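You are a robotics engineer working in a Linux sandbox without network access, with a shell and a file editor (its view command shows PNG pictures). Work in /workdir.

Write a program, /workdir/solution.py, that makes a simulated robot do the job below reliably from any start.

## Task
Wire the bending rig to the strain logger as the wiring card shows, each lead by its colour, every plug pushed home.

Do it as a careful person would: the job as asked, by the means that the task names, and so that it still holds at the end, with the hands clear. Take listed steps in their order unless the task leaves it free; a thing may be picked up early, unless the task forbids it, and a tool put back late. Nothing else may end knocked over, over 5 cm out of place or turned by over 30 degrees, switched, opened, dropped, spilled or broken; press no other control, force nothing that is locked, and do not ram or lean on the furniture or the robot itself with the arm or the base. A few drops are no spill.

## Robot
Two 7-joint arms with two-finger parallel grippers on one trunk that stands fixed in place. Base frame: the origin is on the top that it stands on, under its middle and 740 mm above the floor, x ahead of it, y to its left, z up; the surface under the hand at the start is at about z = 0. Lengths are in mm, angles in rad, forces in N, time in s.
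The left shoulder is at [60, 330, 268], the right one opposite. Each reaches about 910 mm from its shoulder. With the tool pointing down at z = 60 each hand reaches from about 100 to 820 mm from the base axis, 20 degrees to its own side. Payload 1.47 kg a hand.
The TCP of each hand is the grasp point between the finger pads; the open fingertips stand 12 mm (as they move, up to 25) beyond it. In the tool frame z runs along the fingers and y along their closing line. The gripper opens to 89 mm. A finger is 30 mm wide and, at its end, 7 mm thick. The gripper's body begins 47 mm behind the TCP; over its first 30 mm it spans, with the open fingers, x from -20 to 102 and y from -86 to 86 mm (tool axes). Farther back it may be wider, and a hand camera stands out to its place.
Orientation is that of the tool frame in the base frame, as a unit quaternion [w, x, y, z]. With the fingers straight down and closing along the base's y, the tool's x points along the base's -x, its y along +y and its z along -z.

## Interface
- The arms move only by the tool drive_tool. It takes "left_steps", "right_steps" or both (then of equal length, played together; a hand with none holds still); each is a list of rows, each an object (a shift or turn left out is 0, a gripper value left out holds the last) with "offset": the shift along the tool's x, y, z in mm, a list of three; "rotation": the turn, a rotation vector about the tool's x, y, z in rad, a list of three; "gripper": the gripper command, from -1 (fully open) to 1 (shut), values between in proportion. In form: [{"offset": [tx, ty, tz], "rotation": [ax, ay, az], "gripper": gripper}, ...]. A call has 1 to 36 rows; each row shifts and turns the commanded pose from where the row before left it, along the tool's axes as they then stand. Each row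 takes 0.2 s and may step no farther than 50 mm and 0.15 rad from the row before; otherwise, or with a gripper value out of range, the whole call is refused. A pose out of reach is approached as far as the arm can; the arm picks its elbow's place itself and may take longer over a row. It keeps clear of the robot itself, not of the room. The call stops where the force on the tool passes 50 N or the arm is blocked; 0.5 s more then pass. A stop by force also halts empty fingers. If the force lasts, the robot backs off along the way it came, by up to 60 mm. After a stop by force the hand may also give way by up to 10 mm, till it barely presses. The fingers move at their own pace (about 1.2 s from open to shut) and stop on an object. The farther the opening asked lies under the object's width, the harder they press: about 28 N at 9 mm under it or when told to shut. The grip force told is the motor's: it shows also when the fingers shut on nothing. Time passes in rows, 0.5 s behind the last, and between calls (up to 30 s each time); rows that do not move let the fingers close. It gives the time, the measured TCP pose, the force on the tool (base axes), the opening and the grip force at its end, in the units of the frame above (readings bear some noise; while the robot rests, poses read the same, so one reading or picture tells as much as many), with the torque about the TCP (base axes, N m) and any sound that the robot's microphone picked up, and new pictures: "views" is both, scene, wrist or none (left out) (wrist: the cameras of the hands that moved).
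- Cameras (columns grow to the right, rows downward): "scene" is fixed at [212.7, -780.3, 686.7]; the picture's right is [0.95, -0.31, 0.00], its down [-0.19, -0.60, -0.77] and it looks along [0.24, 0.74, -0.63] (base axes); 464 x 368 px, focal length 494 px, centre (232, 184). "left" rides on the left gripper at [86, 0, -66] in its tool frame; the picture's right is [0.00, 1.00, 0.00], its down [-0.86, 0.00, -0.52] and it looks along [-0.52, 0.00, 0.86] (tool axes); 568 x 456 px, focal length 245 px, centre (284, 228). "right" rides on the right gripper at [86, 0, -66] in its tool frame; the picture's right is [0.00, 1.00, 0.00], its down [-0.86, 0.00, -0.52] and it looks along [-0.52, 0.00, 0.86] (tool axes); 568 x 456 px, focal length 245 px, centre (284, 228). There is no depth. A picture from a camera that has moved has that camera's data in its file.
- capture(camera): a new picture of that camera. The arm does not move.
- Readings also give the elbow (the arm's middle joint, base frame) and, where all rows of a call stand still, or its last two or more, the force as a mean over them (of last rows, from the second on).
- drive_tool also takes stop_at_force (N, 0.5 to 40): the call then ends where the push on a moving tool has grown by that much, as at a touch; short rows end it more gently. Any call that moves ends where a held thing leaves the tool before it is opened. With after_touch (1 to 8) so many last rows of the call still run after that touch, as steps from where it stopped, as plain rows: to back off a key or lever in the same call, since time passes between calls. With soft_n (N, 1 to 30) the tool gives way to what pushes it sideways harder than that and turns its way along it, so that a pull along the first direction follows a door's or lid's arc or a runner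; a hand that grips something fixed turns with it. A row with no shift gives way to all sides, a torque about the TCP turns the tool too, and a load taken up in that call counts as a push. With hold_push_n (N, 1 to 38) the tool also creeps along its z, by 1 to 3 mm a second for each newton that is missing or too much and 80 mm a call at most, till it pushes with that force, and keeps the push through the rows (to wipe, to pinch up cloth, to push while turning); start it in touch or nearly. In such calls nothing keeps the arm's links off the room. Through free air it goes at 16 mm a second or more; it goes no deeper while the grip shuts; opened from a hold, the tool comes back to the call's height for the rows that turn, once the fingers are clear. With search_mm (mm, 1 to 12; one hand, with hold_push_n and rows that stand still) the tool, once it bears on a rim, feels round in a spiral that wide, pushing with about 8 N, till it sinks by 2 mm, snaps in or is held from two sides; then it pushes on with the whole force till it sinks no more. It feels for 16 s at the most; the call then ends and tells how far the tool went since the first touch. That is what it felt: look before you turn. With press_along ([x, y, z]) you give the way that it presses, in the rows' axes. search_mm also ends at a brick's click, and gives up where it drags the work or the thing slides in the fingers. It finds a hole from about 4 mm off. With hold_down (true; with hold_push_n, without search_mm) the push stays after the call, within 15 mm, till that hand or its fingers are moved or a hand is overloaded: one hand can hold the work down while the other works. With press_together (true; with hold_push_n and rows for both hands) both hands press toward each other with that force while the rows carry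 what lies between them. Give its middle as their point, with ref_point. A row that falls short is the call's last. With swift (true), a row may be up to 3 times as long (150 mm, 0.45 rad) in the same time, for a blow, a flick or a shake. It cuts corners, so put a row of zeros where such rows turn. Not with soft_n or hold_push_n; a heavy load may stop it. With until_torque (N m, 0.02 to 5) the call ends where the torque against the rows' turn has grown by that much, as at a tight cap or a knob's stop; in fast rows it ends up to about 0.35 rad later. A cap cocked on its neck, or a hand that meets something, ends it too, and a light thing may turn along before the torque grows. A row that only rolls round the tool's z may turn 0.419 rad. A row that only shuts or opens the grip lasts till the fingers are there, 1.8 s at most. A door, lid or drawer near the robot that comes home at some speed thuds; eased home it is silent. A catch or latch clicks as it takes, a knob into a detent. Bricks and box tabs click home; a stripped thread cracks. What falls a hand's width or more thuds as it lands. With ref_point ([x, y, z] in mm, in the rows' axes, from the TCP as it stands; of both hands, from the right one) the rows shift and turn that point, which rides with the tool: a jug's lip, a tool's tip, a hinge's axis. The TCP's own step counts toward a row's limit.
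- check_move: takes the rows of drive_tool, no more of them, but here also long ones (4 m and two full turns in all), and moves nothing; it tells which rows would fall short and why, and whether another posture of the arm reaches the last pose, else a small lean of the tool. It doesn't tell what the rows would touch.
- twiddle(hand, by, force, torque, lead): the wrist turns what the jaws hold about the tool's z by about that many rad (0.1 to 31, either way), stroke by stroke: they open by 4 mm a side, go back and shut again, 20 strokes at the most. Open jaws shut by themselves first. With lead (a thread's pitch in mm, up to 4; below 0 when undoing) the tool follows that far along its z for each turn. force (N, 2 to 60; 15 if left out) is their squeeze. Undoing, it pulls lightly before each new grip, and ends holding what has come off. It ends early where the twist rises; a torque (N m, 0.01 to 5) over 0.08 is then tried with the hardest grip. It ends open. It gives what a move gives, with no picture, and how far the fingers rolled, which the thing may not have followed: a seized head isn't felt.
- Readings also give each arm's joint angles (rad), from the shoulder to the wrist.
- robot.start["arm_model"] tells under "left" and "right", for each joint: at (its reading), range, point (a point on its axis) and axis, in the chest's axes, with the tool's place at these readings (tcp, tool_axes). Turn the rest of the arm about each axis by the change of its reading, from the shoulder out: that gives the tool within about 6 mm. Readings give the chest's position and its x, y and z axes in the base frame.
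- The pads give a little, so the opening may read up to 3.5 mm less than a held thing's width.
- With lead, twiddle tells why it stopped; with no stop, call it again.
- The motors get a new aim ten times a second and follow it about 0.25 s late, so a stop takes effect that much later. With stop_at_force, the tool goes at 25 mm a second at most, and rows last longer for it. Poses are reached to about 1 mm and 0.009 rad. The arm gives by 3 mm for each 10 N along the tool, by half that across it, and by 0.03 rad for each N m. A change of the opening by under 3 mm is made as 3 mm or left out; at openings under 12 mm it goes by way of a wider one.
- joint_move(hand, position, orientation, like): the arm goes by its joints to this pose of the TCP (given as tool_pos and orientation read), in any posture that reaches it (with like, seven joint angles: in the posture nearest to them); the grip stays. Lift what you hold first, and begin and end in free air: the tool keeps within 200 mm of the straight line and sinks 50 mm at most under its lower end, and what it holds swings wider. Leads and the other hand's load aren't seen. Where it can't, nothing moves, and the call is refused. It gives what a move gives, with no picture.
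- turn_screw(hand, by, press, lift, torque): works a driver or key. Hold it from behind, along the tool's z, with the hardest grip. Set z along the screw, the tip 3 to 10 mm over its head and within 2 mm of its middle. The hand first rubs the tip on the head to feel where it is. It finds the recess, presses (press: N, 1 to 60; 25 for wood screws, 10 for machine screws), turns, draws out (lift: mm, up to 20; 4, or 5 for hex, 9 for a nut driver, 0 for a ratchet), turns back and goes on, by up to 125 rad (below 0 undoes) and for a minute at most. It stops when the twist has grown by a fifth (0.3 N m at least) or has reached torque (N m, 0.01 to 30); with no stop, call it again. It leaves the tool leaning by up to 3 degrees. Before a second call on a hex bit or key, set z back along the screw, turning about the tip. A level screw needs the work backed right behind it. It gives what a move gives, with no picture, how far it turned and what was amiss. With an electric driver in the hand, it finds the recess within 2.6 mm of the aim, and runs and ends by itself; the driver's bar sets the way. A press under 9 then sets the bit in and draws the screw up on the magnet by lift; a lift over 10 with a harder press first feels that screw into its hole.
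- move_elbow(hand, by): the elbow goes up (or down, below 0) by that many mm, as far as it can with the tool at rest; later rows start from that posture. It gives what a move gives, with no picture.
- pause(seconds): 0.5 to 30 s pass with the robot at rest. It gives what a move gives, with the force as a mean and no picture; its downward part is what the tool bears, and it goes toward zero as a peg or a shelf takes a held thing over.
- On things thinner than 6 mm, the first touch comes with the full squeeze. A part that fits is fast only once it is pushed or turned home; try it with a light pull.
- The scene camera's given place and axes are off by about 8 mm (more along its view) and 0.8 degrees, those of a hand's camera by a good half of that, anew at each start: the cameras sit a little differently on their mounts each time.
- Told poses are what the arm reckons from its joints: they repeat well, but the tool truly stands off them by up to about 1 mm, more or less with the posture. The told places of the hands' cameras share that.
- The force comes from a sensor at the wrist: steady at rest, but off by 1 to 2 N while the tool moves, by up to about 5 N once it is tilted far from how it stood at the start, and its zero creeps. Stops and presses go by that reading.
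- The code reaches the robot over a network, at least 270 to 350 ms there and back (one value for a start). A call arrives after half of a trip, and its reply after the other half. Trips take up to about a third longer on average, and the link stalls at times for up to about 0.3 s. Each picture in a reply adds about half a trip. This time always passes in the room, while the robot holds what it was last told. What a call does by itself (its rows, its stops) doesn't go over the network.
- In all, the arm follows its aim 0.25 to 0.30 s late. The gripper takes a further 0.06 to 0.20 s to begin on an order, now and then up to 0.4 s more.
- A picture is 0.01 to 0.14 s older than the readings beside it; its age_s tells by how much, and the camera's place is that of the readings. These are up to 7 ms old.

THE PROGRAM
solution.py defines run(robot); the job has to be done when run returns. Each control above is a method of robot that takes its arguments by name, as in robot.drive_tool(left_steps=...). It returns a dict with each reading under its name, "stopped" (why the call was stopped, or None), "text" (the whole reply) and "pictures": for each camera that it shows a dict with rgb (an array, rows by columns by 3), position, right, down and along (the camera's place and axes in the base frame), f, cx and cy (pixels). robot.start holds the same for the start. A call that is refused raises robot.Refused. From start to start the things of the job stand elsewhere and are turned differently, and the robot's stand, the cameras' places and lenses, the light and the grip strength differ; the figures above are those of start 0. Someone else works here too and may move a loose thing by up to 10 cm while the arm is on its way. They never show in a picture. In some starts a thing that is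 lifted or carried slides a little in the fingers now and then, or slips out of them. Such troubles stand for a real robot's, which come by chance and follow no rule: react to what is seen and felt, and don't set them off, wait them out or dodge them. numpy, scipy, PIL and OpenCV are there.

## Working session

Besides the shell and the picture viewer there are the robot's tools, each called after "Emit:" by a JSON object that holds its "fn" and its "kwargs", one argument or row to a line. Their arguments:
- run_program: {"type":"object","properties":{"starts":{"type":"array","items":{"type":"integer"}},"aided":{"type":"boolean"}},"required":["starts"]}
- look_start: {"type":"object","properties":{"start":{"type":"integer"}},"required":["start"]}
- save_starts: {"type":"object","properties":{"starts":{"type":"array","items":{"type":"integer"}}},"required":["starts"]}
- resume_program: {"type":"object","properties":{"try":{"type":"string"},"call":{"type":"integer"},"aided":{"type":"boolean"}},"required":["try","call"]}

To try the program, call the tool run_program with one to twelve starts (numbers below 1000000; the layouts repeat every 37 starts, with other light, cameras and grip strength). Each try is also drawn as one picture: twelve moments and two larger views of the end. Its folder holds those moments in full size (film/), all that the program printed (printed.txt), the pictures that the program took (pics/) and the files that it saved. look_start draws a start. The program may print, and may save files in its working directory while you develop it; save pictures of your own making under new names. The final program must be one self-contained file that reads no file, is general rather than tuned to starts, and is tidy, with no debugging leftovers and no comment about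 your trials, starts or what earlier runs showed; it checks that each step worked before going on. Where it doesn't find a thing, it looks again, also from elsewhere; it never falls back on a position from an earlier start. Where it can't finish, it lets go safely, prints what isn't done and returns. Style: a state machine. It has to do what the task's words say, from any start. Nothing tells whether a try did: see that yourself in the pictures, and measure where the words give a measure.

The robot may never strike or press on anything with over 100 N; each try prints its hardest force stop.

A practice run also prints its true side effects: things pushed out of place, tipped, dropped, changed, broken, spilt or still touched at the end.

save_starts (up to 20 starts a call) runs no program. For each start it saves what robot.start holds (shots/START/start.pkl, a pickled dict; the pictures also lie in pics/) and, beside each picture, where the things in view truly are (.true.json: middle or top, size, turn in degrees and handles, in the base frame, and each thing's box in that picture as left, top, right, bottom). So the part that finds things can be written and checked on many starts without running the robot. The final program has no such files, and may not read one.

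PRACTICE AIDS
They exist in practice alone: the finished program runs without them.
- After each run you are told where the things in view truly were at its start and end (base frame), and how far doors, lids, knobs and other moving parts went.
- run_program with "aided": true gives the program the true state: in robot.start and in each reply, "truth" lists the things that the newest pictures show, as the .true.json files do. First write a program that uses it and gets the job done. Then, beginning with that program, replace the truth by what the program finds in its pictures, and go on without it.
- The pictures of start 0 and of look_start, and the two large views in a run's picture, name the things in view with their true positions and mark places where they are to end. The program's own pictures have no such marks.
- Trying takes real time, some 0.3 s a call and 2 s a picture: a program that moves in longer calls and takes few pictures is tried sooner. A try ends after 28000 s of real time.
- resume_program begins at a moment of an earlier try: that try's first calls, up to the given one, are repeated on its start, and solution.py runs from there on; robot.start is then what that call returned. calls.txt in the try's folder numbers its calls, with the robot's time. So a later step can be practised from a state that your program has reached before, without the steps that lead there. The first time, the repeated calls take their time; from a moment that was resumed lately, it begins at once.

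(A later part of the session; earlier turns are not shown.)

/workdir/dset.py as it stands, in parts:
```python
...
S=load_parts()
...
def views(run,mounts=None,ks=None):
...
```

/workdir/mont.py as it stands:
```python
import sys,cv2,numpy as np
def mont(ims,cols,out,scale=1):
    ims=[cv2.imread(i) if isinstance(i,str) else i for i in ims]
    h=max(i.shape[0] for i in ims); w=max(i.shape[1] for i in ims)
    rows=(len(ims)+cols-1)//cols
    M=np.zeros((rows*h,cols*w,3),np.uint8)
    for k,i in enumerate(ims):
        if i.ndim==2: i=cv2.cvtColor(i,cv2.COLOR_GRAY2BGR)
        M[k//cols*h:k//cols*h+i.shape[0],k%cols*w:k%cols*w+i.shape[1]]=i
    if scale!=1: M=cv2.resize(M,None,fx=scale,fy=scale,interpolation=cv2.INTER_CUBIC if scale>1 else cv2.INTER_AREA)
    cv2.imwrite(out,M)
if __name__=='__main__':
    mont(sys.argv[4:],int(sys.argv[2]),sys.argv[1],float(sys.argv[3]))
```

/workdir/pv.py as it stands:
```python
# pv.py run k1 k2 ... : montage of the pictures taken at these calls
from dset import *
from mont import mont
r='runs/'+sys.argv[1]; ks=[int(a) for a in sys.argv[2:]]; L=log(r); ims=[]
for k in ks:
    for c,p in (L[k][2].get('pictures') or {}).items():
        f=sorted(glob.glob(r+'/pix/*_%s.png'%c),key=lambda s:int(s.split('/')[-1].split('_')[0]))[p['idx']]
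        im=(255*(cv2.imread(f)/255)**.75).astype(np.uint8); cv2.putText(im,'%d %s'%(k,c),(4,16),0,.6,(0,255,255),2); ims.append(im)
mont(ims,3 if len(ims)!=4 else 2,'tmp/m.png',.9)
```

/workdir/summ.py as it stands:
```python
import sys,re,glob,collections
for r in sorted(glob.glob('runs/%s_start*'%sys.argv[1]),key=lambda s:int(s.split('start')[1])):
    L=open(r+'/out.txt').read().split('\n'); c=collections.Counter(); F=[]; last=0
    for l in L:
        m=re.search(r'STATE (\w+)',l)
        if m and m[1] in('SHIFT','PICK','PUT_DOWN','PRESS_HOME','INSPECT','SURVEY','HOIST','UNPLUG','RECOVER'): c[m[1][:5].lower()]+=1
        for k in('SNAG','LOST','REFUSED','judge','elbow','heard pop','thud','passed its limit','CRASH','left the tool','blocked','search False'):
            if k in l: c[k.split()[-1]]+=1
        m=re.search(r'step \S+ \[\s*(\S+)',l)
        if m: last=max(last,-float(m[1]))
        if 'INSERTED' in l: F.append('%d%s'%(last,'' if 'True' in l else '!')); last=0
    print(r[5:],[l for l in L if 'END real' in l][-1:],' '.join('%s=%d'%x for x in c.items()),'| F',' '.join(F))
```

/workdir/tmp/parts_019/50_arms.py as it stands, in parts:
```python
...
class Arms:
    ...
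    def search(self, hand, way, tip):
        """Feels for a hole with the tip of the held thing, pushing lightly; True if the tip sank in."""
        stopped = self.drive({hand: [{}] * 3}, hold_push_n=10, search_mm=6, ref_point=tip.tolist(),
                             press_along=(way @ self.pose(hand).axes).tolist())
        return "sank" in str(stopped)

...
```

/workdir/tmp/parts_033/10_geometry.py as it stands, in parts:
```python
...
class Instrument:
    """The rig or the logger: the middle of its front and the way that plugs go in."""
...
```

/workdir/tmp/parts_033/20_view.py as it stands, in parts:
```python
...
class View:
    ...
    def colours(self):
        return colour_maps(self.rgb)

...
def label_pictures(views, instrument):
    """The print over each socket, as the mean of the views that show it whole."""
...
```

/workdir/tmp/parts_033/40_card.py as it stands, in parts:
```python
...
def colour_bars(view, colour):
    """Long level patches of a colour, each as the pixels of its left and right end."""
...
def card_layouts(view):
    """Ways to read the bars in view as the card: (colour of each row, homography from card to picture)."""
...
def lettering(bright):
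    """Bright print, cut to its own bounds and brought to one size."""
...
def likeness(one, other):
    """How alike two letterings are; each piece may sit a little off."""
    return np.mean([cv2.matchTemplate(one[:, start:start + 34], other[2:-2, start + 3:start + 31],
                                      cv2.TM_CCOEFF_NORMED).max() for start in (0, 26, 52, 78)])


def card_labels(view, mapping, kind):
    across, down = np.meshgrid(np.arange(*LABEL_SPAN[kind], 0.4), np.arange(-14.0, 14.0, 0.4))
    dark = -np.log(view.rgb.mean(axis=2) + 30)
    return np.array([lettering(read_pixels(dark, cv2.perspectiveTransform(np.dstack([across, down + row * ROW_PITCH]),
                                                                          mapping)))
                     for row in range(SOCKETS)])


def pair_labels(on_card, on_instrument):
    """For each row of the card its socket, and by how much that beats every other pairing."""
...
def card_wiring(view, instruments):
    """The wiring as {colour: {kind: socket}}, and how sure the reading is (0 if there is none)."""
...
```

Emit:
{"fn": "run_program", "kwargs": {
  "starts": [87,60,45,51,53,54,55,56,57,58,61,42],
  "aided": false
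}}

```text
start 87: the program ran to its end; ended at 1485 s after 755 calls; force stops 0; side effects: none; picture: runs/033_start87/film.png
truly, at the start (base frame, mm): green lead middle [237.0, -133.0, 3.0]; green plug middle [243.0, 132.0, 7.0], turned -1.0 degrees; green plug middle [232.0, -398.0, 7.0], turned -2.0 degrees; red lead middle [148.0, 38.0, 5.0]; red plug middle [224.0, 292.0, 7.0], turned -17.0 degrees; red plug middle [107.0, -219.0, 7.0], turned -177.0 degrees; yellow lead middle [318.0, -154.0, 3.0]; yellow plug middle [301.0, 111.0, 7.0], turned -176.0 degrees; yellow plug middle [337.0, -418.0, 7.0], turned 4.0 degrees; blue lead middle [217.0, -47.0, 3.0]; blue plug middle [220.0, 217.0, 7.0], turned -3.0 degrees; blue plug middle [213.0, -312.0, 7.0], turned 179.0 degrees; white lead middle [272.0, -22.0, 3.0]; white plug middle [283.0, 243.0, 7.0], turned 178.0 degrees; white plug middle [260.0, -286.0, 7.0], turned 178.0 degrees; orange lead middle [168.0, -107.0, 5.0]
truly, at the end (base frame, mm): green lead middle [241.0, 19.0, 17.0]; green plug middle [320.0, 223.0, 40.0], turned 87.0 degrees; green plug middle [348.0, -140.0, 40.0], turned 91.0 degrees; red lead middle [211.0, 35.0, 20.0]; red plug middle [321.0, 180.0, 40.0], turned -90.0 degrees; red plug middle [348.0, -96.0, 40.0], turned -91.0 degrees; yellow lead middle [238.0, -47.0, 16.0]; yellow plug middle [324.0, 136.0, 40.0], turned 91.0 degrees; yellow plug middle [347.0, -228.0, 40.0], turned 92.0 degrees; blue lead middle [224.0, -58.0, 18.0]; blue plug middle [325.0, 92.0, 40.0], turned 91.0 degrees; blue plug middle [346.0, -184.0, 40.0], turned 90.0 degrees; white lead middle [243.0, -122.0, 18.0]; white plug middle [328.0, 48.0, 40.0], turned -87.0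 degrees; white plug middle [344.0, -316.0, 40.0], turned -94.0 degrees; orange lead middle [212.0, -133.0, 20.0]

start 60: the program ran to its end; ended at 1190 s after 615 calls; force stops 0; side effects: none; picture: runs/033_start60/film.png
truly, at the start (base frame, mm): green lead middle [246.0, -144.0, 3.0]; green plug middle [284.0, 117.0, 7.0], turned -180.0 degrees; green plug middle [206.0, -406.0, 7.0], turned -9.0 degrees; red lead middle [222.0, 47.0, 3.0]; red plug middle [255.0, 310.0, 7.0], turned -7.0 degrees; red plug middle [191.0, -216.0, 7.0], turned -8.0 degrees; yellow lead middle [327.0, -28.0, 4.0]; yellow plug middle [280.0, 232.0, 7.0], turned 9.0 degrees; yellow plug middle [359.0, -290.0, 7.0], turned -171.0 degrees; blue lead middle [263.0, -171.0, 4.0]; blue plug middle [237.0, 91.0, 7.0], turned 4.0 degrees; blue plug middle [259.0, -434.0, 7.0], turned -180.0 degrees; white lead middle [310.0, -69.0, 3.0]; white plug middle [330.0, 189.0, 7.0], turned -167.0 degrees; white plug middle [285.0, -330.0, 7.0], turned -3.0 degrees; orange lead middle [189.0, -38.0, 3.0]
truly, at the end (base frame, mm): green lead middle [276.0, 26.0, 18.0]; green plug middle [367.0, 210.0, 40.0], turned 93.0 degrees; green plug middle [397.0, -144.0, 40.0], turned 91.0 degrees; red lead middle [260.0, 31.0, 18.0]; red plug middle [371.0, 166.0, 40.0], turned 89.0 degrees; red plug middle [398.0, -100.0, 40.0], turned -106.0 degrees; yellow lead middle [281.0, -62.0, 16.0]; yellow plug middle [374.0, 122.0, 40.0], turned 0.0 degrees; yellow plug middle [395.0, -232.0, 40.0], turned 94.0 degrees; blue lead middle [282.0, -83.0, 24.0]; blue plug middle [378.0, 78.0, 40.0], turned 94.0 degrees; blue plug middle [397.0, -188.0, 40.0], turned 89.0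 degrees; white lead middle [282.0, -145.0, 16.0]; white plug middle [381.0, 34.0, 40.0], turned 89.0 degrees; white plug middle [395.0, -320.0, 40.0], turned 90.0 degrees; orange lead middle [267.0, -128.0, 19.0]

start 45: the program ran to its end; ended at 1855 s after 940 calls; force stops 0; side effects: none; picture: runs/033_start45/film.png
truly, at the start (base frame, mm): green lead middle [288.0, -160.0, 3.0]; green plug middle [342.0, 98.0, 7.0], turned 178.0 degrees; green plug middle [229.0, -417.0, 7.0], turned -13.0 degrees; red lead middle [252.0, 53.0, 3.0]; red plug middle [297.0, 314.0, 7.0], turned -10.0 degrees; red plug middle [207.0, -208.0, 7.0], turned -11.0 degrees; yellow lead middle [397.0, -176.0, 3.0]; yellow plug middle [429.0, 85.0, 7.0], turned -177.0 degrees; yellow plug middle [359.0, -436.0, 7.0], turned -179.0 degrees; blue lead middle [309.0, -56.0, 5.0]; blue plug middle [298.0, 206.0, 7.0], turned -8.0 degrees; blue plug middle [297.0, -318.0, 7.0], turned 173.0 degrees; white lead middle [379.0, 6.0, 3.0]; white plug middle [391.0, 268.0, 7.0], turned 179.0 degrees; white plug middle [430.0, -246.0, 7.0], turned -146.0 degrees; orange lead middle [301.0, 39.0, 3.0]
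truly, at the end (base frame, mm): green lead middle [368.0, 50.0, 19.0]; green plug middle [468.0, 228.0, 40.0], turned 88.0 degrees; green plug middle [454.0, -142.0, 40.0], turned -137.0 degrees; red lead middle [340.0, 57.0, 16.0]; red plug middle [465.0, 185.0, 40.0], turned 85.0 degrees; red plug middle [451.0, -98.0, 40.0], turned 96.0 degrees; yellow lead middle [365.0, -44.0, 15.0]; yellow plug middle [464.0, 141.0, 40.0], turned 70.0 degrees; yellow plug middle [457.0, -230.0, 40.0], turned 98.0 degrees; blue lead middle [345.0, -52.0, 15.0]; blue plug middle [463.0, 97.0, 40.0], turned 88.0 degrees; blue plug middle [456.0, -186.0, 40.0], turned 93.0 degrees; white lead middle [364.0, -135.0, 20.0]; white plug middle [461.0, 53.0, 40.0], turned 89.0 degrees; white plug middle [460.0, -318.0, 40.0], turned 92.0 degrees; orange lead middle [336.0, -131.0, 19.0]

start 51: the program ran to its end; ended at 982 s after 513 calls; force stops 0; side effects: none; picture: runs/033_start51/film.png
truly, at the start (base frame, mm): green lead middle [332.0, -12.0, 3.0]; green plug middle [332.0, 253.0, 7.0], turned 0.0 degrees; green plug middle [332.0, -277.0, 7.0], turned -1.0 degrees; red lead middle [157.0, -69.0, 3.0]; red plug middle [139.0, 196.0, 7.0], turned 4.0 degrees; red plug middle [174.0, -333.0, 7.0], turned 3.0 degrees; yellow lead middle [399.0, 0.0, 3.0]; yellow plug middle [400.0, 265.0, 7.0], turned -180.0 degrees; yellow plug middle [400.0, -265.0, 7.0], turned 0.0 degrees; blue lead middle [336.0, -102.0, 4.0]; blue plug middle [310.0, 159.0, 7.0], turned -3.0 degrees; blue plug middle [365.0, -365.0, 7.0], turned -174.0 degrees; white lead middle [367.0, 8.0, 3.0]; white plug middle [368.0, 273.0, 7.0], turned 180.0 degrees; white plug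 middle [368.0, -257.0, 7.0], turned 0.0 degrees; orange lead middle [264.0, -38.0, 3.0]
truly, at the end (base frame, mm): green lead middle [329.0, 64.0, 17.0]; green plug middle [429.0, 254.0, 40.0], turned 80.0 degrees; green plug middle [430.0, -112.0, 40.0], turned -90.0 degrees; red lead middle [308.0, 67.0, 17.0]; red plug middle [433.0, 210.0, 40.0], turned -46.0 degrees; red plug middle [428.0, -69.0, 40.0], turned -71.0 degrees; yellow lead middle [337.0, -19.0, 18.0]; yellow plug middle [437.0, 166.0, 40.0], turned -80.0 degrees; yellow plug middle [436.0, -200.0, 40.0], turned -90.0 degrees; blue lead middle [334.0, -45.0, 23.0]; blue plug middle [440.0, 122.0, 40.0], turned -83.0 degrees; blue plug middle [432.0, -157.0, 40.0], turned -87.0 degrees; white lead middle [341.0, -101.0, 16.0]; white plug middle [445.0, 78.0, 40.0], turned 93.0 degrees; white plug middle [439.0, -288.0, 40.0], turned 93.0 degrees; orange lead middle [320.0, -107.0, 17.0]

start 53: the program ran to its end; ended at 1154 s after 627 calls; force stops 0; side effects: none; picture: runs/033_start53/film.png
truly, at the start (base frame, mm): green lead middle [354.0, 82.0, 3.0]; green plug middle [393.0, 343.0, 7.0], turned 174.0 degrees; green plug middle [334.0, -181.0, 7.0], turned -1.0 degrees; red lead middle [245.0, 76.0, 3.0]; red plug middle [262.0, 341.0, 7.0], turned -4.0 degrees; red plug middle [228.0, -188.0, 7.0], turned -5.0 degrees; yellow lead middle [407.0, 0.0, 3.0]; yellow plug middle [403.0, 265.0, 7.0], turned -179.0 degrees; yellow plug middle [412.0, -265.0, 7.0], turned 1.0 degrees; blue lead middle [300.0, -76.0, 3.0]; blue plug middle [290.0, 189.0, 7.0], turned 2.0 degrees; blue plug middle [307.0, -340.0, 7.0], turned -178.0 degrees; white lead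 middle [391.0, -86.0, 5.0]; white plug middle [368.0, 168.0, 11.0], turned -158.0 degrees; white plug middle [372.0, -347.0, 7.0], turned 2.0 degrees; orange lead middle [193.0, -128.0, 3.0]
truly, at the end (base frame, mm): green lead middle [350.0, 97.0, 17.0]; green plug middle [458.0, 274.0, 40.0], turned 78.0 degrees; green plug middle [443.0, -90.0, 40.0], turned -117.0 degrees; red lead middle [328.0, 105.0, 18.0]; red plug middle [451.0, 231.0, 40.0], turned 73.0 degrees; red plug middle [447.0, -47.0, 40.0], turned -101.0 degrees; yellow lead middle [342.0, 14.0, 15.0]; yellow plug middle [443.0, 187.0, 40.0], turned 79.0 degrees; yellow plug middle [434.0, -178.0, 40.0], turned 86.0 degrees; blue lead middle [316.0, 17.0, 16.0]; blue plug middle [435.0, 144.0, 40.0], turned 74.0 degrees; blue plug middle [438.0, -134.0, 40.0], turned 94.0 degrees; white lead middle [330.0, -73.0, 15.0]; white plug middle [426.0, 101.0, 40.0], turned -99.0 degrees; white plug middle [425.0, -265.0, 40.0], turned -98.0 degrees; orange lead middle [302.0, -72.0, 17.0]

start 54: the program ran to its end; ended at 91 s after 65 calls; force stops 0; side effects: none; picture: runs/033_start54/film.png
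truly, at the start (base frame, mm): green lead middle [400.0, -118.0, 3.0]; green plug middle [431.0, 144.0, 7.0], turned -8.0 degrees; green plug middle [362.0, -377.0, 7.0], turned -179.0 degrees; red lead middle [260.0, -117.0, 3.0]; red plug middle [209.0, 134.0, 7.0], turned -2.0 degrees; red plug middle [315.0, -365.0, 7.0], turned 168.0 degrees; yellow lead middle [400.0, 20.0, 4.0]; yellow plug middle [403.0, 285.0, 7.0], turned 180.0 degrees; yellow plug middle [416.0, -244.0, 7.0], turned 6.0 degrees; blue lead middle [359.0, -140.0, 4.0]; blue plug middle [305.0, 115.0, 7.0], turned 176.0 degrees; blue plug middle [433.0, -394.0, 7.0], turned 12.0 degrees; white lead middle [351.0, -22.0, 4.0]; white plug middle [356.0, 242.0, 7.0], turned 178.0 degrees; white plug middle [350.0, -287.0, 7.0], turned 4.0 degrees; orange lead middle [283.0, 15.0, 4.0]
truly, at the end (base frame, mm): green lead middle [400.0, -118.0, 3.0]; green plug middle [431.0, 144.0, 7.0], turned -8.0 degrees; green plug middle [362.0, -377.0, 7.0], turned -179.0 degrees; red lead middle [260.0, -117.0, 3.0]; red plug middle [209.0, 134.0, 7.0], turned -2.0 degrees; red plug middle [315.0, -365.0, 7.0], turned 168.0 degrees; yellow lead middle [400.0, 20.0, 4.0]; yellow plug middle [403.0, 285.0, 7.0], turned 180.0 degrees; yellow plug middle [416.0, -244.0, 7.0], turned 6.0 degrees; blue lead middle [359.0, -140.0, 4.0]; blue plug middle [305.0, 115.0, 7.0], turned 176.0 degrees; blue plug middle [433.0, -394.0, 7.0], turned 12.0 degrees; white lead middle [351.0, -22.0, 4.0]; white plug middle [356.0, 242.0, 7.0], turned 178.0 degrees; white plug middle [350.0, -287.0, 7.0], turned 4.0 degrees; orange lead middle [283.0, 15.0, 4.0]
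Not done: no lead is plugged in, as the instruments or the wiring card could not be made out.

start 55: the program ran to its end; ended at 1140 s after 587 calls; force stops 0; side effects: none; picture: runs/033_start55/film.png
truly, at the start (base frame, mm): green lead middle [356.0, -184.0, 7.0]; green plug middle [339.0, 80.0, 7.0], turned -1.0 degrees; green plug middle [390.0, -446.0, 7.0], turned -175.0 degrees; red lead middle [253.0, 34.0, 3.0]; red plug middle [283.0, 297.0, 7.0], turned -6.0 degrees; red plug middle [226.0, -229.0, 7.0], turned 177.0 degrees; yellow lead middle [376.0, -141.0, 6.0]; yellow plug middle [391.0, 123.0, 7.0], turned 0.0 degrees; yellow plug middle [343.0, -404.0, 7.0], turned 180.0 degrees; blue lead middle [255.0, -60.0, 4.0]; blue plug middle [206.0, 199.0, 7.0], turned 5.0 degrees; blue plug middle [306.0, -320.0, 7.0], turned -168.0 degrees; white lead middle [420.0, -12.0, 3.0]; white plug middle [418.0, 252.0, 7.0], turned -5.0 degrees; white plug middle [441.0, -275.0, 7.0], turned -176.0 degrees; orange lead middle [211.0, -180.0, 3.0]
truly, at the end (base frame, mm): green lead middle [341.0, 21.0, 20.0]; green plug middle [437.0, 206.0, 40.0], turned -87.0 degrees; green plug middle [459.0, -143.0, 40.0], turned -97.0 degrees; red lead middle [324.0, 27.0, 19.0]; red plug middle [437.0, 162.0, 40.0], turned 88.0 degrees; red plug middle [462.0, -99.0, 40.0], turned 88.0 degrees; yellow lead middle [341.0, -49.0, 20.0]; yellow plug middle [440.0, 118.0, 40.0], turned -96.0 degrees; yellow plug middle [450.0, -231.0, 40.0], turned -88.0 degrees; blue lead middle [322.0, -59.0, 17.0]; blue plug middle [441.0, 74.0, 40.0], turned -86.0 degrees; blue plug middle [455.0, -187.0, 40.0], turned -97.0 degrees; white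 lead middle [335.0, -143.0, 16.0]; white plug middle [443.0, 30.0, 40.0], turned -87.0 degrees; white plug middle [443.0, -319.0, 40.0], turned -96.0 degrees; orange lead middle [317.0, -142.0, 19.0]

start 56: the program ran to its end; ended at 1341 s after 685 calls; force stops 0; side effects: none; picture: runs/033_start56/film.png
truly, at the start (base frame, mm): green lead middle [412.0, -68.0, 3.0]; green plug middle [441.0, 195.0, 7.0], turned -6.0 degrees; green plug middle [376.0, -330.0, 7.0], turned 175.0 degrees; red lead middle [169.0, -17.0, 3.0]; red plug middle [196.0, -281.0, 7.0], turned 5.0 degrees; yellow lead middle [404.0, 57.0, 5.0]; yellow plug middle [410.0, 318.0, 7.0], turned -15.0 degrees; yellow plug middle [403.0, -207.0, 7.0], turned -177.0 degrees; blue lead middle [231.0, -43.0, 3.0]; blue plug middle [202.0, 221.0, 7.0], turned 6.0 degrees; blue plug middle [257.0, -307.0, 7.0], turned -174.0 degrees; white lead middle [403.0, 129.0, 3.0]; white plug middle [456.0, 388.0, 7.0], turned 173.0 degrees; white plug middle [363.0, -131.0, 7.0], turned -9.0 degrees; orange lead middle [270.0, 55.0, 3.0]; orange plug middle [301.0, 318.0, 7.0], turned -8.0 degrees
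truly, at the end (base frame, mm): green lead middle [345.0, 129.0, 17.0]; green plug middle [457.0, 307.0, 40.0], turned -84.0 degrees; green plug middle [444.0, -50.0, 40.0], turned -97.0 degrees; red lead middle [328.0, 130.0, 19.0]; red plug middle [458.0, 263.0, 40.0], turned 97.0 degrees; red plug middle [448.0, -7.0, 41.0], turned -82.0 degrees; yellow lead middle [342.0, 43.0, 19.0]; yellow plug middle [461.0, 219.0, 40.0], turned -88.0 degrees; yellow plug middle [435.0, -138.0, 40.0], turned -94.0 degrees; blue lead middle [326.0, 45.0, 18.0]; blue plug middle [463.0, 175.0, 40.0], turned 88.0 degrees; blue plug middle [440.0, -94.0, 40.0], turned 139.0 degrees; white lead middle [340.0, -41.0, 17.0]; white plug middle [463.0, 131.0, 40.0], turned -85.0 degrees; white plug middle [427.0, -225.0, 40.0], turned -97.0 degrees; orange lead middle [323.0, -42.0, 17.0]

start 57: the program ran to its end; ended at 904 s after 511 calls; force stops 0; side effects: none; picture: runs/033_start57/film.png
truly, at the start (base frame, mm): green lead middle [357.0, -88.0, 3.0]; green plug middle [331.0, 175.0, 7.0], turned 3.0 degrees; green plug middle [370.0, -350.0, 7.0], turned 175.0 degrees; red lead middle [161.0, -50.0, 3.0]; red plug middle [150.0, -315.0, 7.0], turned -3.0 degrees; yellow lead middle [397.0, 27.0, 3.0]; yellow plug middle [398.0, 292.0, 7.0], turned -180.0 degrees; yellow plug middle [398.0, -238.0, 7.0], turned 0.0 degrees; blue lead middle [314.0, -102.0, 3.0]; blue plug middle [295.0, 162.0, 7.0], turned 4.0 degrees; blue plug middle [330.0, -367.0, 7.0], turned -175.0 degrees; white lead middle [366.0, 7.0, 6.0]; white plug middle [360.0, 269.0, 7.0], turned 8.0 degrees; white plug middle [333.0, -254.0, 7.0], turned 178.0 degrees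; orange lead middle [257.0, 27.0, 3.0]; orange plug middle [276.0, -238.0, 7.0], turned 4.0 degrees
truly, at the end (base frame, mm): green lead middle [339.0, 80.0, 20.0]; green plug middle [430.0, 267.0, 40.0], turned 27.0 degrees; green plug middle [458.0, -100.0, 40.0], turned -102.0 degrees; red lead middle [325.0, 83.0, 20.0]; red plug middle [435.0, 224.0, 40.0], turned -85.0 degrees; red plug middle [463.0, -56.0, 40.0], turned -94.0 degrees; yellow lead middle [339.0, 0.0, 16.0]; yellow plug middle [439.0, 180.0, 40.0], turned 73.0 degrees; yellow plug middle [445.0, -187.0, 40.0], turned -102.0 degrees; blue lead middle [324.0, -5.0, 16.0]; blue plug middle [443.0, 136.0, 40.0], turned -45.0 degrees; blue plug middle [451.0, -143.0, 40.0], turned 90.0 degrees; white lead middle [335.0, -86.0, 18.0]; white plug middle [446.0, 92.0, 40.0], turned -85.0 degrees; white plug middle [432.0, -274.0, 40.0], turned -98.0 degrees; orange lead middle [318.0, -85.0, 18.0]

start 58: the program ran to its end; ended at 1278 s after 663 calls; force stops 0; side effects: none; picture: runs/033_start58/film.png
truly, at the start (base frame, mm): green lead middle [332.0, -112.0, 3.0]; green plug middle [332.0, 153.0, 7.0], turned 0.0 degrees; green plug middle [332.0, -377.0, 7.0], turned -1.0 degrees; red lead middle [185.0, -64.0, 3.0]; red plug middle [168.0, 201.0, 7.0], turned 4.0 degrees; red plug middle [203.0, -328.0, 7.0], turned 3.0 degrees; yellow lead middle [399.0, -100.0, 3.0]; yellow plug middle [400.0, 165.0, 7.0], turned -180.0 degrees; yellow plug middle [400.0, -365.0, 7.0], turned 0.0 degrees; blue lead middle [246.0, -217.0, 4.0]; blue plug middle [202.0, 44.0, 7.0], turned 7.0 degrees; blue plug middle [281.0, -479.0, 7.0], turned -171.0 degrees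; white lead middle [366.0, -92.0, 3.0]; white plug middle [366.0, 173.0, 7.0], turned -180.0 degrees; white plug middle [366.0, -357.0, 7.0], turned -180.0 degrees; orange lead middle [240.0, -202.0, 3.0]
truly, at the end (base frame, mm): green lead middle [328.0, -19.0, 17.0]; green plug middle [412.0, 175.0, 40.0], turned -41.0 degrees; green plug middle [452.0, -171.0, 40.0], turned -104.0 degrees; red lead middle [309.0, -7.0, 19.0]; red plug middle [416.0, 131.0, 40.0], turned -100.0 degrees; red plug middle [454.0, -127.0, 40.0], turned -87.0 degrees; yellow lead middle [328.0, -86.0, 16.0]; yellow plug middle [419.0, 87.0, 40.0], turned 93.0 degrees; yellow plug middle [445.0, -259.0, 40.0], turned 88.0 degrees; blue lead middle [310.0, -104.0, 18.0]; blue plug middle [422.0, 43.0, 40.0], turned 93.0 degrees; blue plug middle [448.0, -215.0, 40.0], turned 88.0 degrees; white lead middle [329.0, -181.0, 16.0]; white plug middle [425.0, -1.0, 40.0], turned 87.0 degrees; white plug middle [441.0, -346.0, 40.0], turned -99.0 degrees; orange lead middle [332.0, -135.0, 21.0]

start 61: the program ran to its end; ended at 1112 s after 605 calls; force stops 0; side effects: none; picture: runs/033_start61/film.png
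truly, at the start (base frame, mm): green lead middle [367.0, -87.0, 4.0]; green plug middle [326.0, 165.0, 7.0], turned -146.0 degrees; green plug middle [339.0, -348.0, 7.0], turned -9.0 degrees; red lead middle [208.0, -82.0, 3.0]; red plug middle [184.0, 182.0, 7.0], turned 5.0 degrees; red plug middle [233.0, -345.0, 7.0], turned 4.0 degrees; yellow lead middle [423.0, -8.0, 3.0]; yellow plug middle [415.0, 256.0, 7.0], turned -1.0 degrees; yellow plug middle [435.0, -273.0, 7.0], turned 2.0 degrees; blue lead middle [314.0, 42.0, 3.0]; blue plug middle [314.0, 307.0, 7.0], turned 0.0 degrees; blue plug middle [312.0, -223.0, 7.0], turned 180.0 degrees; white lead middle [354.0, 20.0, 3.0]; white plug middle [363.0, 285.0, 7.0], turned -2.0 degrees; white plug middle [338.0, -244.0, 7.0], turned 174.0 degrees; orange lead middle [236.0, 29.0, 3.0]
truly, at the end (base frame, mm): green lead middle [366.0, 55.0, 19.0]; green plug middle [461.0, 256.0, 40.0], turned -45.0 degrees; green plug middle [461.0, -100.0, 40.0], turned -92.0 degrees; red lead middle [337.0, 75.0, 19.0]; red plug middle [462.0, 213.0, 40.0], turned 103.0 degrees; red plug middle [462.0, -56.0, 40.0], turned -90.0 degrees; yellow lead middle [359.0, -9.0, 16.0]; yellow plug middle [465.0, 169.0, 40.0], turned -87.0 degrees; yellow plug middle [462.0, -188.0, 40.0], turned -90.0 degrees; blue lead middle [350.0, -15.0, 16.0]; blue plug middle [466.0, 125.0, 40.0], turned 1.0 degrees; blue plug middle [461.0, -144.0, 40.0], turned 131.0 degrees; white lead middle [368.0, -81.0, 18.0]; white plug middle [469.0, 81.0, 40.0], turned 36.0 degrees; white plug middle [462.0, -276.0, 40.0], turned 92.0 degrees; orange lead middle [341.0, -96.0, 19.0]

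start 42: the program ran to its end; ended at 1904 s after 930 calls; force stops 1, the hardest at 50 N; side effects: none; picture: runs/033_start42/film.png
truly, at the start (base frame, mm): green lead middle [334.0, -13.0, 4.0]; green plug middle [336.0, 252.0, 7.0], turned -170.0 degrees; green plug middle [333.0, -278.0, 7.0], turned 2.0 degrees; red lead middle [200.0, -48.0, 3.0]; red plug middle [219.0, 217.0, 7.0], turned -4.0 degrees; red plug middle [182.0, -312.0, 7.0], turned -5.0 degrees; yellow lead middle [329.0, -119.0, 3.0]; yellow plug middle [400.0, 136.0, 7.0], turned 164.0 degrees; yellow plug middle [260.0, -375.0, 7.0], turned -14.0 degrees; blue lead middle [297.0, -20.0, 4.0]; blue plug middle [296.0, 245.0, 7.0], turned 0.0 degrees; blue plug middle [296.0, -285.0, 7.0], turned -178.0 degrees; white lead middle [382.0, -90.0, 4.0]; white plug middle [352.0, 173.0, 7.0], turned -175.0 degrees; white plug middle [414.0, -354.0, 7.0], turned 6.0 degrees; orange lead middle [315.0, 85.0, 3.0]
truly, at the end (base frame, mm): green lead middle [350.0, 61.0, 24.0]; green plug middle [435.0, 260.0, 40.0], turned -89.0 degrees; green plug middle [441.0, -92.0, 40.0], turned -87.0 degrees; red lead middle [335.0, 42.0, 22.0]; red plug middle [435.0, 216.0, 40.0], turned 87.0 degrees; red plug middle [441.0, -48.0, 40.0], turned -100.0 degrees; yellow lead middle [358.0, -14.0, 18.0]; yellow plug middle [435.0, 172.0, 40.0], turned -89.0 degrees; yellow plug middle [441.0, -180.0, 40.0], turned -94.0 degrees; blue lead middle [313.0, -18.0, 17.0]; blue plug middle [436.0, 128.0, 40.0], turned -89.0 degrees; blue plug middle [440.0, -136.0, 40.0], turned -91.0 degrees; white lead middle [372.0, -55.0, 30.0]; white plug middle [435.0, 84.0, 41.0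], turned -90.0 degrees; white plug middle [442.0, -268.0, 40.0], turned -90.0 degrees; orange lead middle [324.0, -63.0, 16.0]
```

```bash
cd /workdir && ./keep.sh 033; python3 summ.py 033; cat runs/033_start54/out.txt | cut -c1-200; cat parts/40_card.py
```

```text
033_start42 ['[930 1904] END real 3739 cpu 170'] surve=26 elbow=5 pick=8 shift=16 tool=2 recov=1 put_d=1 limit=1 press=3 inspe=1 | F 15 21 20 20 7 22! 15 14 21 22! 27 18!
033_start45 ['[940 1855] END real 2839 cpu 173'] surve=23 elbow=9 shift=11 pick=9 put_d=1 press=2 hoist=2 inspe=1 | F 14 10 14 22! 14 19 13 15 19 21! 15 16
033_start51 ['[513 981] END real 1481 cpu 62'] surve=12 shift=5 pick=6 inspe=1 | F 17 18 12 10 11 11 8 20 12 20 8 13
033_start53 ['[627 1154] END real 1595 cpu 84'] surve=14 shift=7 pick=6 elbow=6 inspe=1 | F 16 17 9 18 8 11 21 11 12 10 8 14
033_start54 ['[65 91] END real 77 cpu 5']  | F 
033_start55 ['[587 1140] END real 1646 cpu 72'] surve=13 elbow=3 shift=6 pick=6 press=2 inspe=1 | F 11 16 22 19 10 23! 21 16 12 15 22! 20
033_start56 ['[685 1341] END real 1979 cpu 86'] surve=16 elbow=11 shift=9 pick=6 press=3 inspe=1 | F 20 23! 21 25! 18 11 10 7 19 21 15! 12
033_start57 ['[511 904] END real 1403 cpu 50'] surve=10 elbow=3 shift=3 pick=6 press=1 inspe=1 | F 13 21 15 19 20 14 10 24! 21 13 13 11
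033_start58 ['[663 1278] END real 1833 cpu 66'] surve=13 elbow=2 shift=5 pick=7 put_d=1 press=6 inspe=1 | F 16 10 24! 31 15 24! 24! 26! 16 23! 19! 21
033_start60 ['[615 1190] END real 1811 cpu 80'] surve=15 shift=8 pick=6 press=1 elbow=4 inspe=1 | F 14 17 14 20 9 25! 10 9 18 12 12 16
033_start61 ['[605 1112] END real 1666 cpu 65'] surve=13 elbow=3 shift=6 pick=6 press=2 inspe=1 | F 16 14 19 9 19 21! 15 23! 16 20 17 20
033_start87 ['[755 1484] END real 2215 cpu 123'] surve=22 elbow=16 shift=15 pick=6 inspe=1 | F 12 11 8 22 15 16 10 21 10 9 10 16
[0 0] STATE FIND_INSTRUMENTS
[26 33] cal left 7 29 0.11 [-1.7 -0.1 -5.8 -0.6 -0.1  0.2] [490.8 157.   -2.9]
[48 60] cal right 7 30 0.12 [-0.5  2.2 -2.4 -0.1  0.1  0.2] [ 446.9 -157.9    2.2]
[48 60] STATE READ_CARD
[50 64] PIC card 0.0
[52 66] PIC card 0.03
[54 69] PIC card 0.0
[56 72] PIC card 0.0
[58 75] PIC card 0.0
[61 81] PIC card 0.0
[64 85] PIC card 0.0
[64 85] STATE FINISH
[65 91] END real 77 cpu 5


# ---------------------------------------------------------------- the wiring card

BAR_LENGTH = 203.0      # each row: the rig's label, a bar in the lead's colour, the logger's label
ROW_PITCH = 32.7
LABEL_SPAN = {"rig": (-212.0, -109.0), "logger": (109.0, 195.0)}


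def colour_bars(view, colour):
    """Long level patches of a colour, each as the pixels of its left and right end."""
    mask = cv2.morphologyEx((view.colours[colour] > 0.15).astype(np.uint8), cv2.MORPH_CLOSE, disc(1))
    bars = []
    for outline in cv2.findContours(mask, cv2.RETR_LIST, cv2.CHAIN_APPROX_NONE)[0]:
        centre, size, angle = cv2.minAreaRect(outline)
        length, width = max(size) + 1, min(size) + 1
        way = heading(deg(angle if size[0] > size[1] else angle + 90))[:2]
        filled = cv2.contourArea(cv2.convexHull(outline)) / max(size[0] * size[1], 1)
        if length > 60 and 5 < length / width < 13 and filled > 0.85 and abs(way[0]) > 0.85:
            ends = centre + np.outer([0.5, -0.5], way * length)
            bars.append(ends[np.argsort(-view.ray(ends)[:, 1])])
    return bars


def card_layouts(view):
    """Ways to read the bars in view as the card: (colour of each row, homography from card to picture)."""
    for bars in itertools.product(*(colour_bars(view, colour) for colour in HUES)):
        bars = np.array(bars)
        span = (bars[:, 1] - bars[:, 0]).mean(axis=0)
        drop = bars.mean(axis=1) @ np.array([-span[1], span[0]]) / (span @ span) * BAR_LENGTH / ROW_PITCH
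        order = np.argsort(drop)
        rows = np.zeros(len(bars), int)
        rows[order[1:]] = np.cumsum(np.round(np.diff(drop[order])))
        if len(set(rows)) < len(rows):
            continue
        for first in range(SOCKETS - rows.max()):
            on_card = np.array([(side * BAR_LENGTH / 2, (first + row) * ROW_PITCH) for row in rows for side in (-1, 1)])
            mapping = cv2.findHomography(on_card, bars.reshape(-1, 2))[0]
            if mapping is not None and np.abs(cv2.perspectiveTransform(on_card[None], mapping)
                                              - bars.reshape(-1, 2)).max() < 3:
                colour_at = dict(zip(first + rows, HUES))
                yield [colour_at.get(row, "white") for row in range(SOCKETS)], mapping


def lettering(bright):
    """Bright print, cut to its own bounds and brought to one size."""
    ink = cv2.morphologyEx(bright, cv2.MORPH_TOPHAT, disc(len(bright) // 6))
    ink = np.clip(ink / (np.percentile(ink, 95) + 1e-6), 0, 1)

    def bounds(profile):
        return np.flatnonzero(profile >= 0.45 * profile.max())[[0, -1]]

    top, bottom = bounds(np.percentile(ink, 80, axis=1))
    left, right = bounds(np.percentile(ink[top:bottom + 1], 90, axis=0))
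    frame = np.meshgrid(left + (right - left) * np.linspace(-0.09, 1.09, 112),
                        top + (bottom - top) * np.linspace(-0.25, 1.25, 40))
    return blur(read_pixels(ink, np.dstack(frame)), 1.2)


def likeness(one, other):
    """How alike two letterings are; each piece may sit a little off."""
    return np.mean([cv2.matchTemplate(one[:, start:start + 34], other[2:-2, start + 3:start + 31],
                                      cv2.TM_CCOEFF_NORMED).max() for start in (0, 26, 52, 78)])


def card_labels(view, mapping, kind):
    across, down = np.meshgrid(np.arange(*LABEL_SPAN[kind], 0.4), np.arange(-14.0, 14.0, 0.4))
    dark = -np.log(view.rgb.mean(axis=2) + 30)
    return np.array([lettering(read_pixels(dark, cv2.perspectiveTransform(np.dstack([across, down + row * ROW_PITCH]),
                                                                          mapping)))
                     for row in range(SOCKETS)])


def pair_labels(on_card, on_instrument):
    """For each row of the card its socket, and by how much that beats every other pairing."""
    alike = np.array([[likeness(one, other) for other in on_instrument] for one in on_card])
    pairings = np.array(list(itertools.permutations(range(SOCKETS))))
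    fits = alike[np.arange(SOCKETS), pairings]
    best, second = np.argsort(-fits.sum(axis=1))[:2]
    return pairings[best], (fits[best].sum() - fits[second].sum()) * (fits[best].min() > 0.65)


def card_wiring(view, instruments):
    """The wiring as {colour: {kind: socket}}, and how sure the reading is (0 if there is none)."""
    labels = {each.kind: [lettering(picture) for picture in each.labels] for each in instruments}
    wiring, sureness = None, 0.0
    for colours, mapping in card_layouts(view):
        paired = {kind: pair_labels(card_labels(view, mapping, kind), labels[kind]) for kind in labels}
        margin = min(margin for _, margin in paired.values())
        if margin > sureness:
            sureness = margin
            wiring = {colour: {kind: int(paired[kind][0][row]) for kind in paired} for row, colour in enumerate(colours)}
    return wiring, sureness
```

```bash
cd /workdir && python3 pv.py 033_start54 50 52 54 56 58 61; cat t_card.py
```

```text
from dset import *
from mont import mont
TRUE=dict(green=(0,1),red=(1,0),yellow=(2,3),blue=(3,2),white=(4,5),orange=(5,4)); ims=[]
for r in RUNS:
    V=views(r); I=insts(r)
    for h,i in zip(S.HANDS,I): i.labels=S.label_pictures([d['view'] for d in V if d['tag']=='cal' and d['hand']==h],i)
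    lab={i.kind:np.array([S.lettering(p) for p in i.labels]) for i in I}
    for d in V:
        if d['tag']=='card':
            w,s=S.card_wiring(d['view'],I); L=list(S.card_layouts(d['view']))
            cl={k:S.card_labels(d['view'],L[0][1],k) for k in lab} if L else None
            print(r[-7:],len(L),w and all((w[c]['rig'],w[c]['logger'])==TRUE[c] for c in TRUE),'%.2f'%s,cl and [(int(100*np.array([[S.likeness(a,b) for b in lab[k]] for a in cl[k]]).max(1).min()),int(100*S.pair_labels(cl[k],lab[k])[1])) for k in lab])
    ims.append(np.hstack([np.clip(255*x.reshape(-1,112),0,255).astype(np.uint8) for k in lab for x in (lab[k],cl[k])]))
mont(ims,4,'tmp/m.png')
```

View /workdir/tmp/m.png

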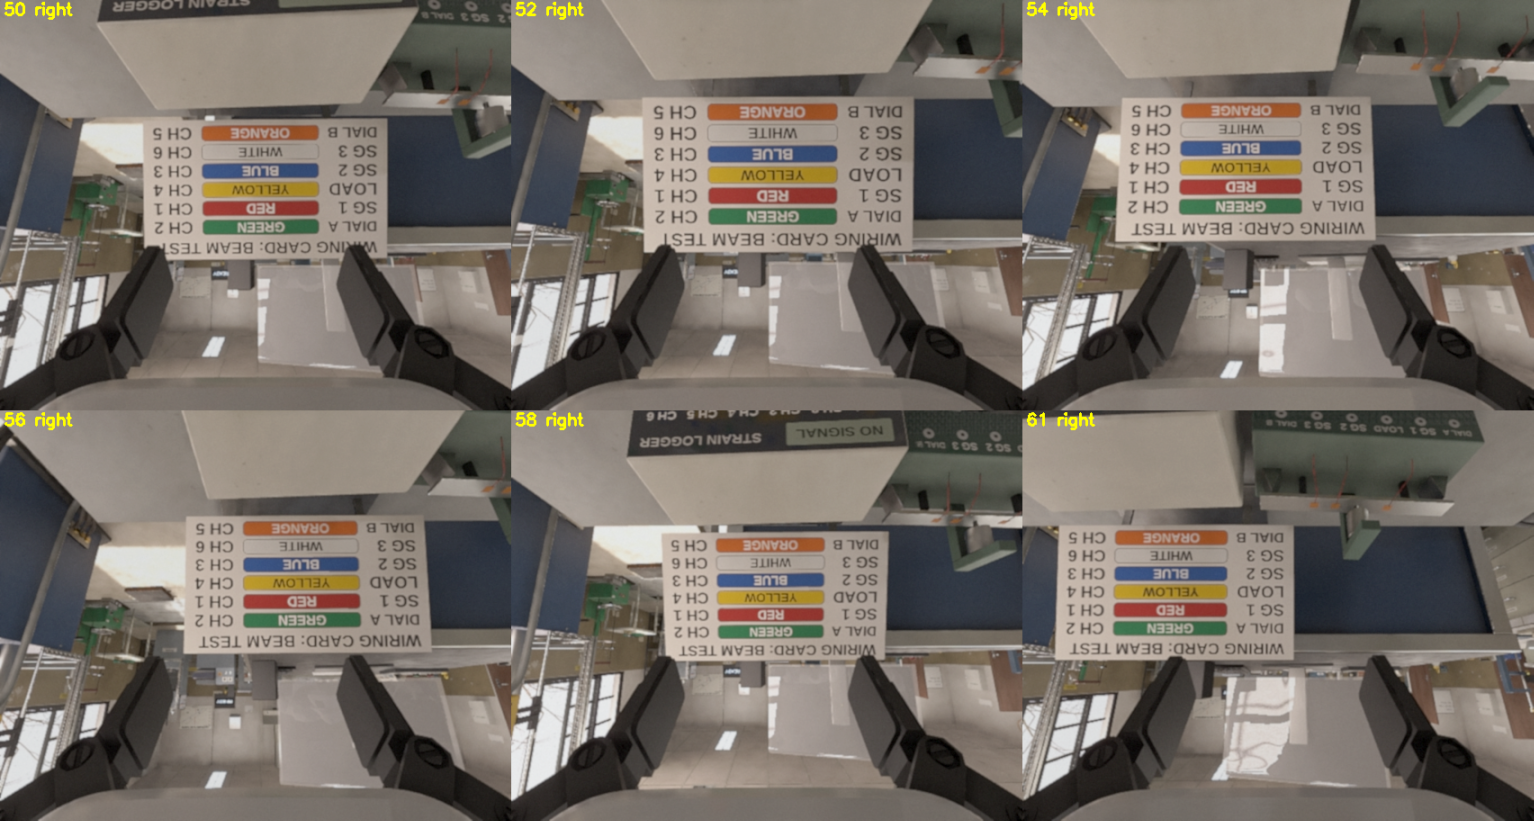

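```bash
cd /workdir && cat > t_card.py <<'EOF'
from dset import *
from mont import mont
TRUE=dict(green=(0,1),red=(1,0),yellow=(2,3),blue=(3,2),white=(4,5),orange=(5,4)); ims=[]
for r in sum((sorted(glob.glob('runs/'+a+'*')) for a in sys.argv[1:]),[]):
    k1=int(re.search(r'\[(\d+) \d+\] STATE READ_CARD',open(r+'/out.txt').read())[1])
    cal=re.findall(r'cal (\w+) .*?\[(.*?)\] \[(.*?)\]',open(r+'/out.txt').read())
    mounts={h:np.array(m.split(),float)/[1,1,1,57,57,57] for h,m,p in cal}
    I=[S.Instrument(k,np.array(p.split(),float)/[1,1,57.3]) for k,(h,m,p) in zip(('rig','logger'),cal)]
    V=views(r,mounts,range(k1+20))
    for h,i in zip(S.HANDS,I): i.labels=S.label_pictures([d['view'] for d in V if d['k']<=k1 and d['hand']==h and d['view'].opening<80],i)
    lab={i.kind:np.array([S.lettering(p) for p in i.labels]) for i in I}
    for d in V:
        if d['tag']=='card':
            w,s=S.card_wiring(d['view'],I); L=list(S.card_layouts(d['view']))
            cl={k:S.card_labels(d['view'],L[0][1],k) for k in lab} if L else None
            print(r[5:],len(L),w and all((w[c]['rig'],w[c]['logger'])==TRUE[c] for c in TRUE),'%.3f'%s,cl and [(int(100*np.array([[S.likeness(a,b) for b in lab[k]] for a in cl[k]]).max(1).min()),int(100*S.pair_labels(cl[k],lab[k])[1])) for k in lab])
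    if cl: ims.append(np.hstack([np.clip(255*x.reshape(240,-1),0,255).astype(np.uint8) for i in I for x in (np.array([cv2.resize((p-p.min())/np.ptp(p),(100,40)) for p in i.labels]),lab[i.kind],cl[i.kind])]))
mont(ims,2,'tmp/m.png',1)
EOF
python3 t_card.py 033_start54 033_start55; grep -h "PIC card" runs/02[6-9]*/out.txt runs/03*/out.txt | awk '{print $5}' | sort | uniq -c
```

```text
      7 0.0
     14 0.03
     59 0.04
     31 0.05
      3 0.06Traceback (most recent call last):
  File "/workdir/t_card.py", line 17, in <module>
    if cl: ims.append(np.hstack([np.clip(255*x.reshape(240,-1),0,255).astype(np.uint8) for i in I for x in (np.array([cv2.resize((p-p.min())/np.ptp(p),(100,40)) for p in i.labels]),lab[i.kind],cl[i.kind])]))
       ^^
NameError: name 'cl' is not defined. Did you mean: 'cal'?
```

View /workdir/tmp/m.png

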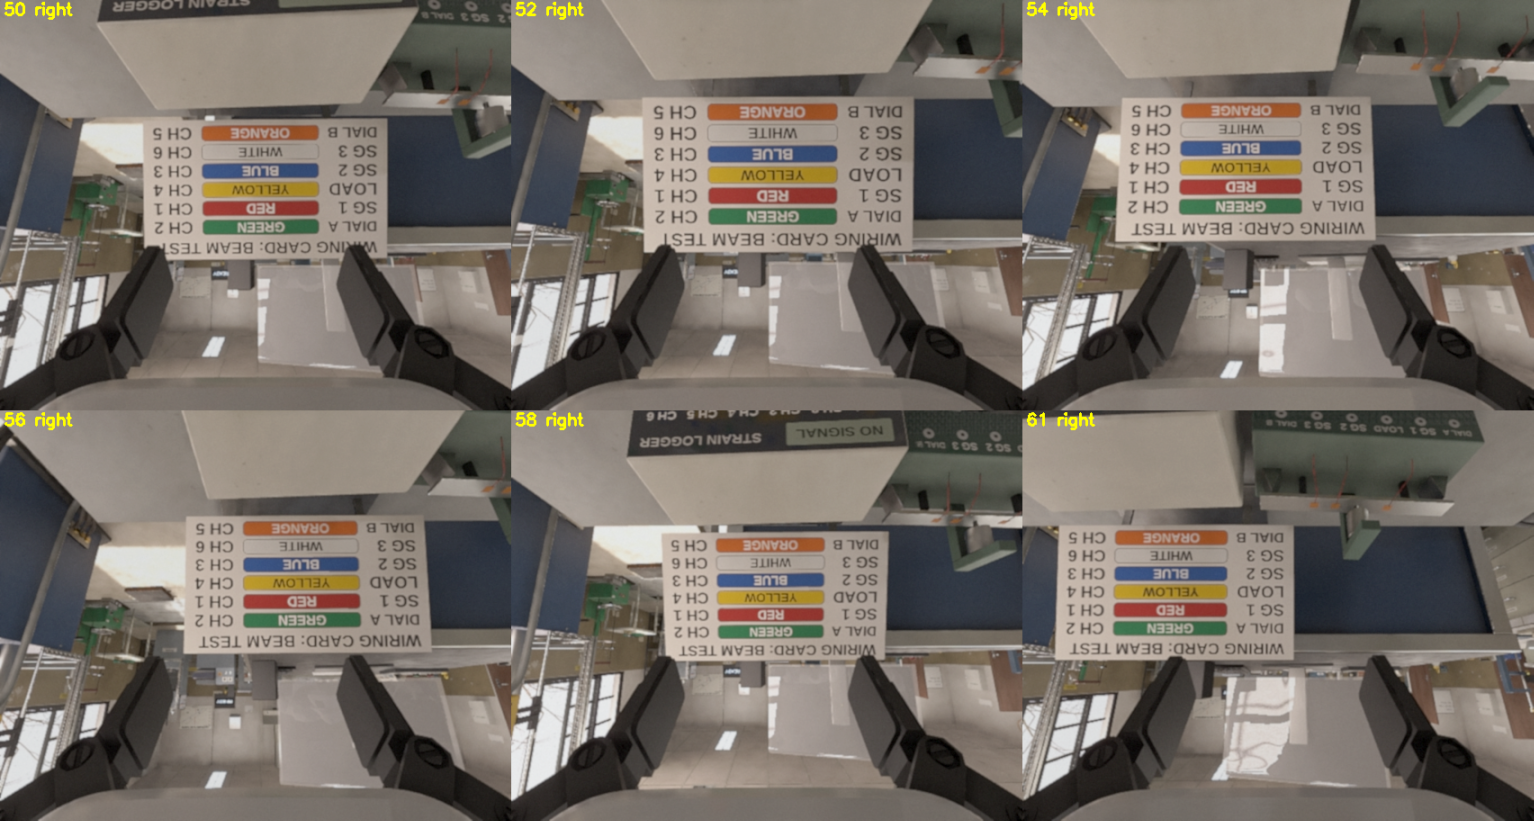

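```bash
cd /workdir && sed -i "s/if d\['tag'\]=='card':/if d['tag'].startswith('card'):/; s/^    for d in V:$/    cl=None\n    for d in V:/" t_card.py && python3 t_card.py 033_start54 033_start55
```

```text
033_start54 0 None 0.000 None
033_start54 1 True 0.028 [(91, 8), (88, 2)]
033_start54 0 None 0.000 None
033_start54 0 None 0.000 None
033_start54 0 None 0.000 None
033_start54 0 None 0.000 None
033_start54 1 None 0.000 [(92, 8), (68, 0)]
033_start55 1 True 0.039 [(84, 7), (93, 3)]
033_start55 1 True 0.036 [(82, 7), (91, 3)]
```

```bash
cd /workdir && python3 - <<'EOF'
from dset import *
from mont import mont
V=[d for d in views('runs/033_start54') if d['tag'].startswith('card')]; ims=[]
for d in V:
    v=d['view']; print(d['k'],{c:len(S.colour_bars(v,c)) for c in S.HUES})
    im=np.zeros(v.rgb.shape,np.uint8)
    for c,b in zip(S.HUES,[(0,0,255),(0,128,255),(0,255,255),(0,255,0),(255,0,0)]): im[v.colours[c]>.15]=b
    ims.append(cv2.resize(im[90:290,130:430],None,fx=1.6,fy=1.6,interpolation=0))
mont(ims[:6],3,'tmp/m.png',1)
v=V[0]['view']; print([v.rgb[y,235].tolist() for y in (147,168,189,210,231,251)])
EOF
```

```text
50 {'red': 1, 'orange': 1, 'yellow': 2, 'green': 0, 'blue': 1}
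52 {'red': 1, 'orange': 1, 'yellow': 1, 'green': 1, 'blue': 1}
54 {'red': 1, 'orange': 1, 'yellow': 1, 'green': 0, 'blue': 1}
56 {'red': 1, 'orange': 1, 'yellow': 1, 'green': 0, 'blue': 1}
58 {'red': 1, 'orange': 1, 'yellow': 1, 'green': 0, 'blue': 1}
61 {'red': 1, 'orange': 1, 'yellow': 1, 'green': 0, 'blue': 1}
64 {'red': 1, 'orange': 1, 'yellow': 1, 'green': 1, 'blue': 1}
[[147.0, 66.0, 26.0], [161.0, 150.0, 139.0], [39.0, 61.0, 109.0], [172.0, 132.0, 25.0], [137.0, 38.0, 32.0], [41.0, 93.0, 56.0]]
```

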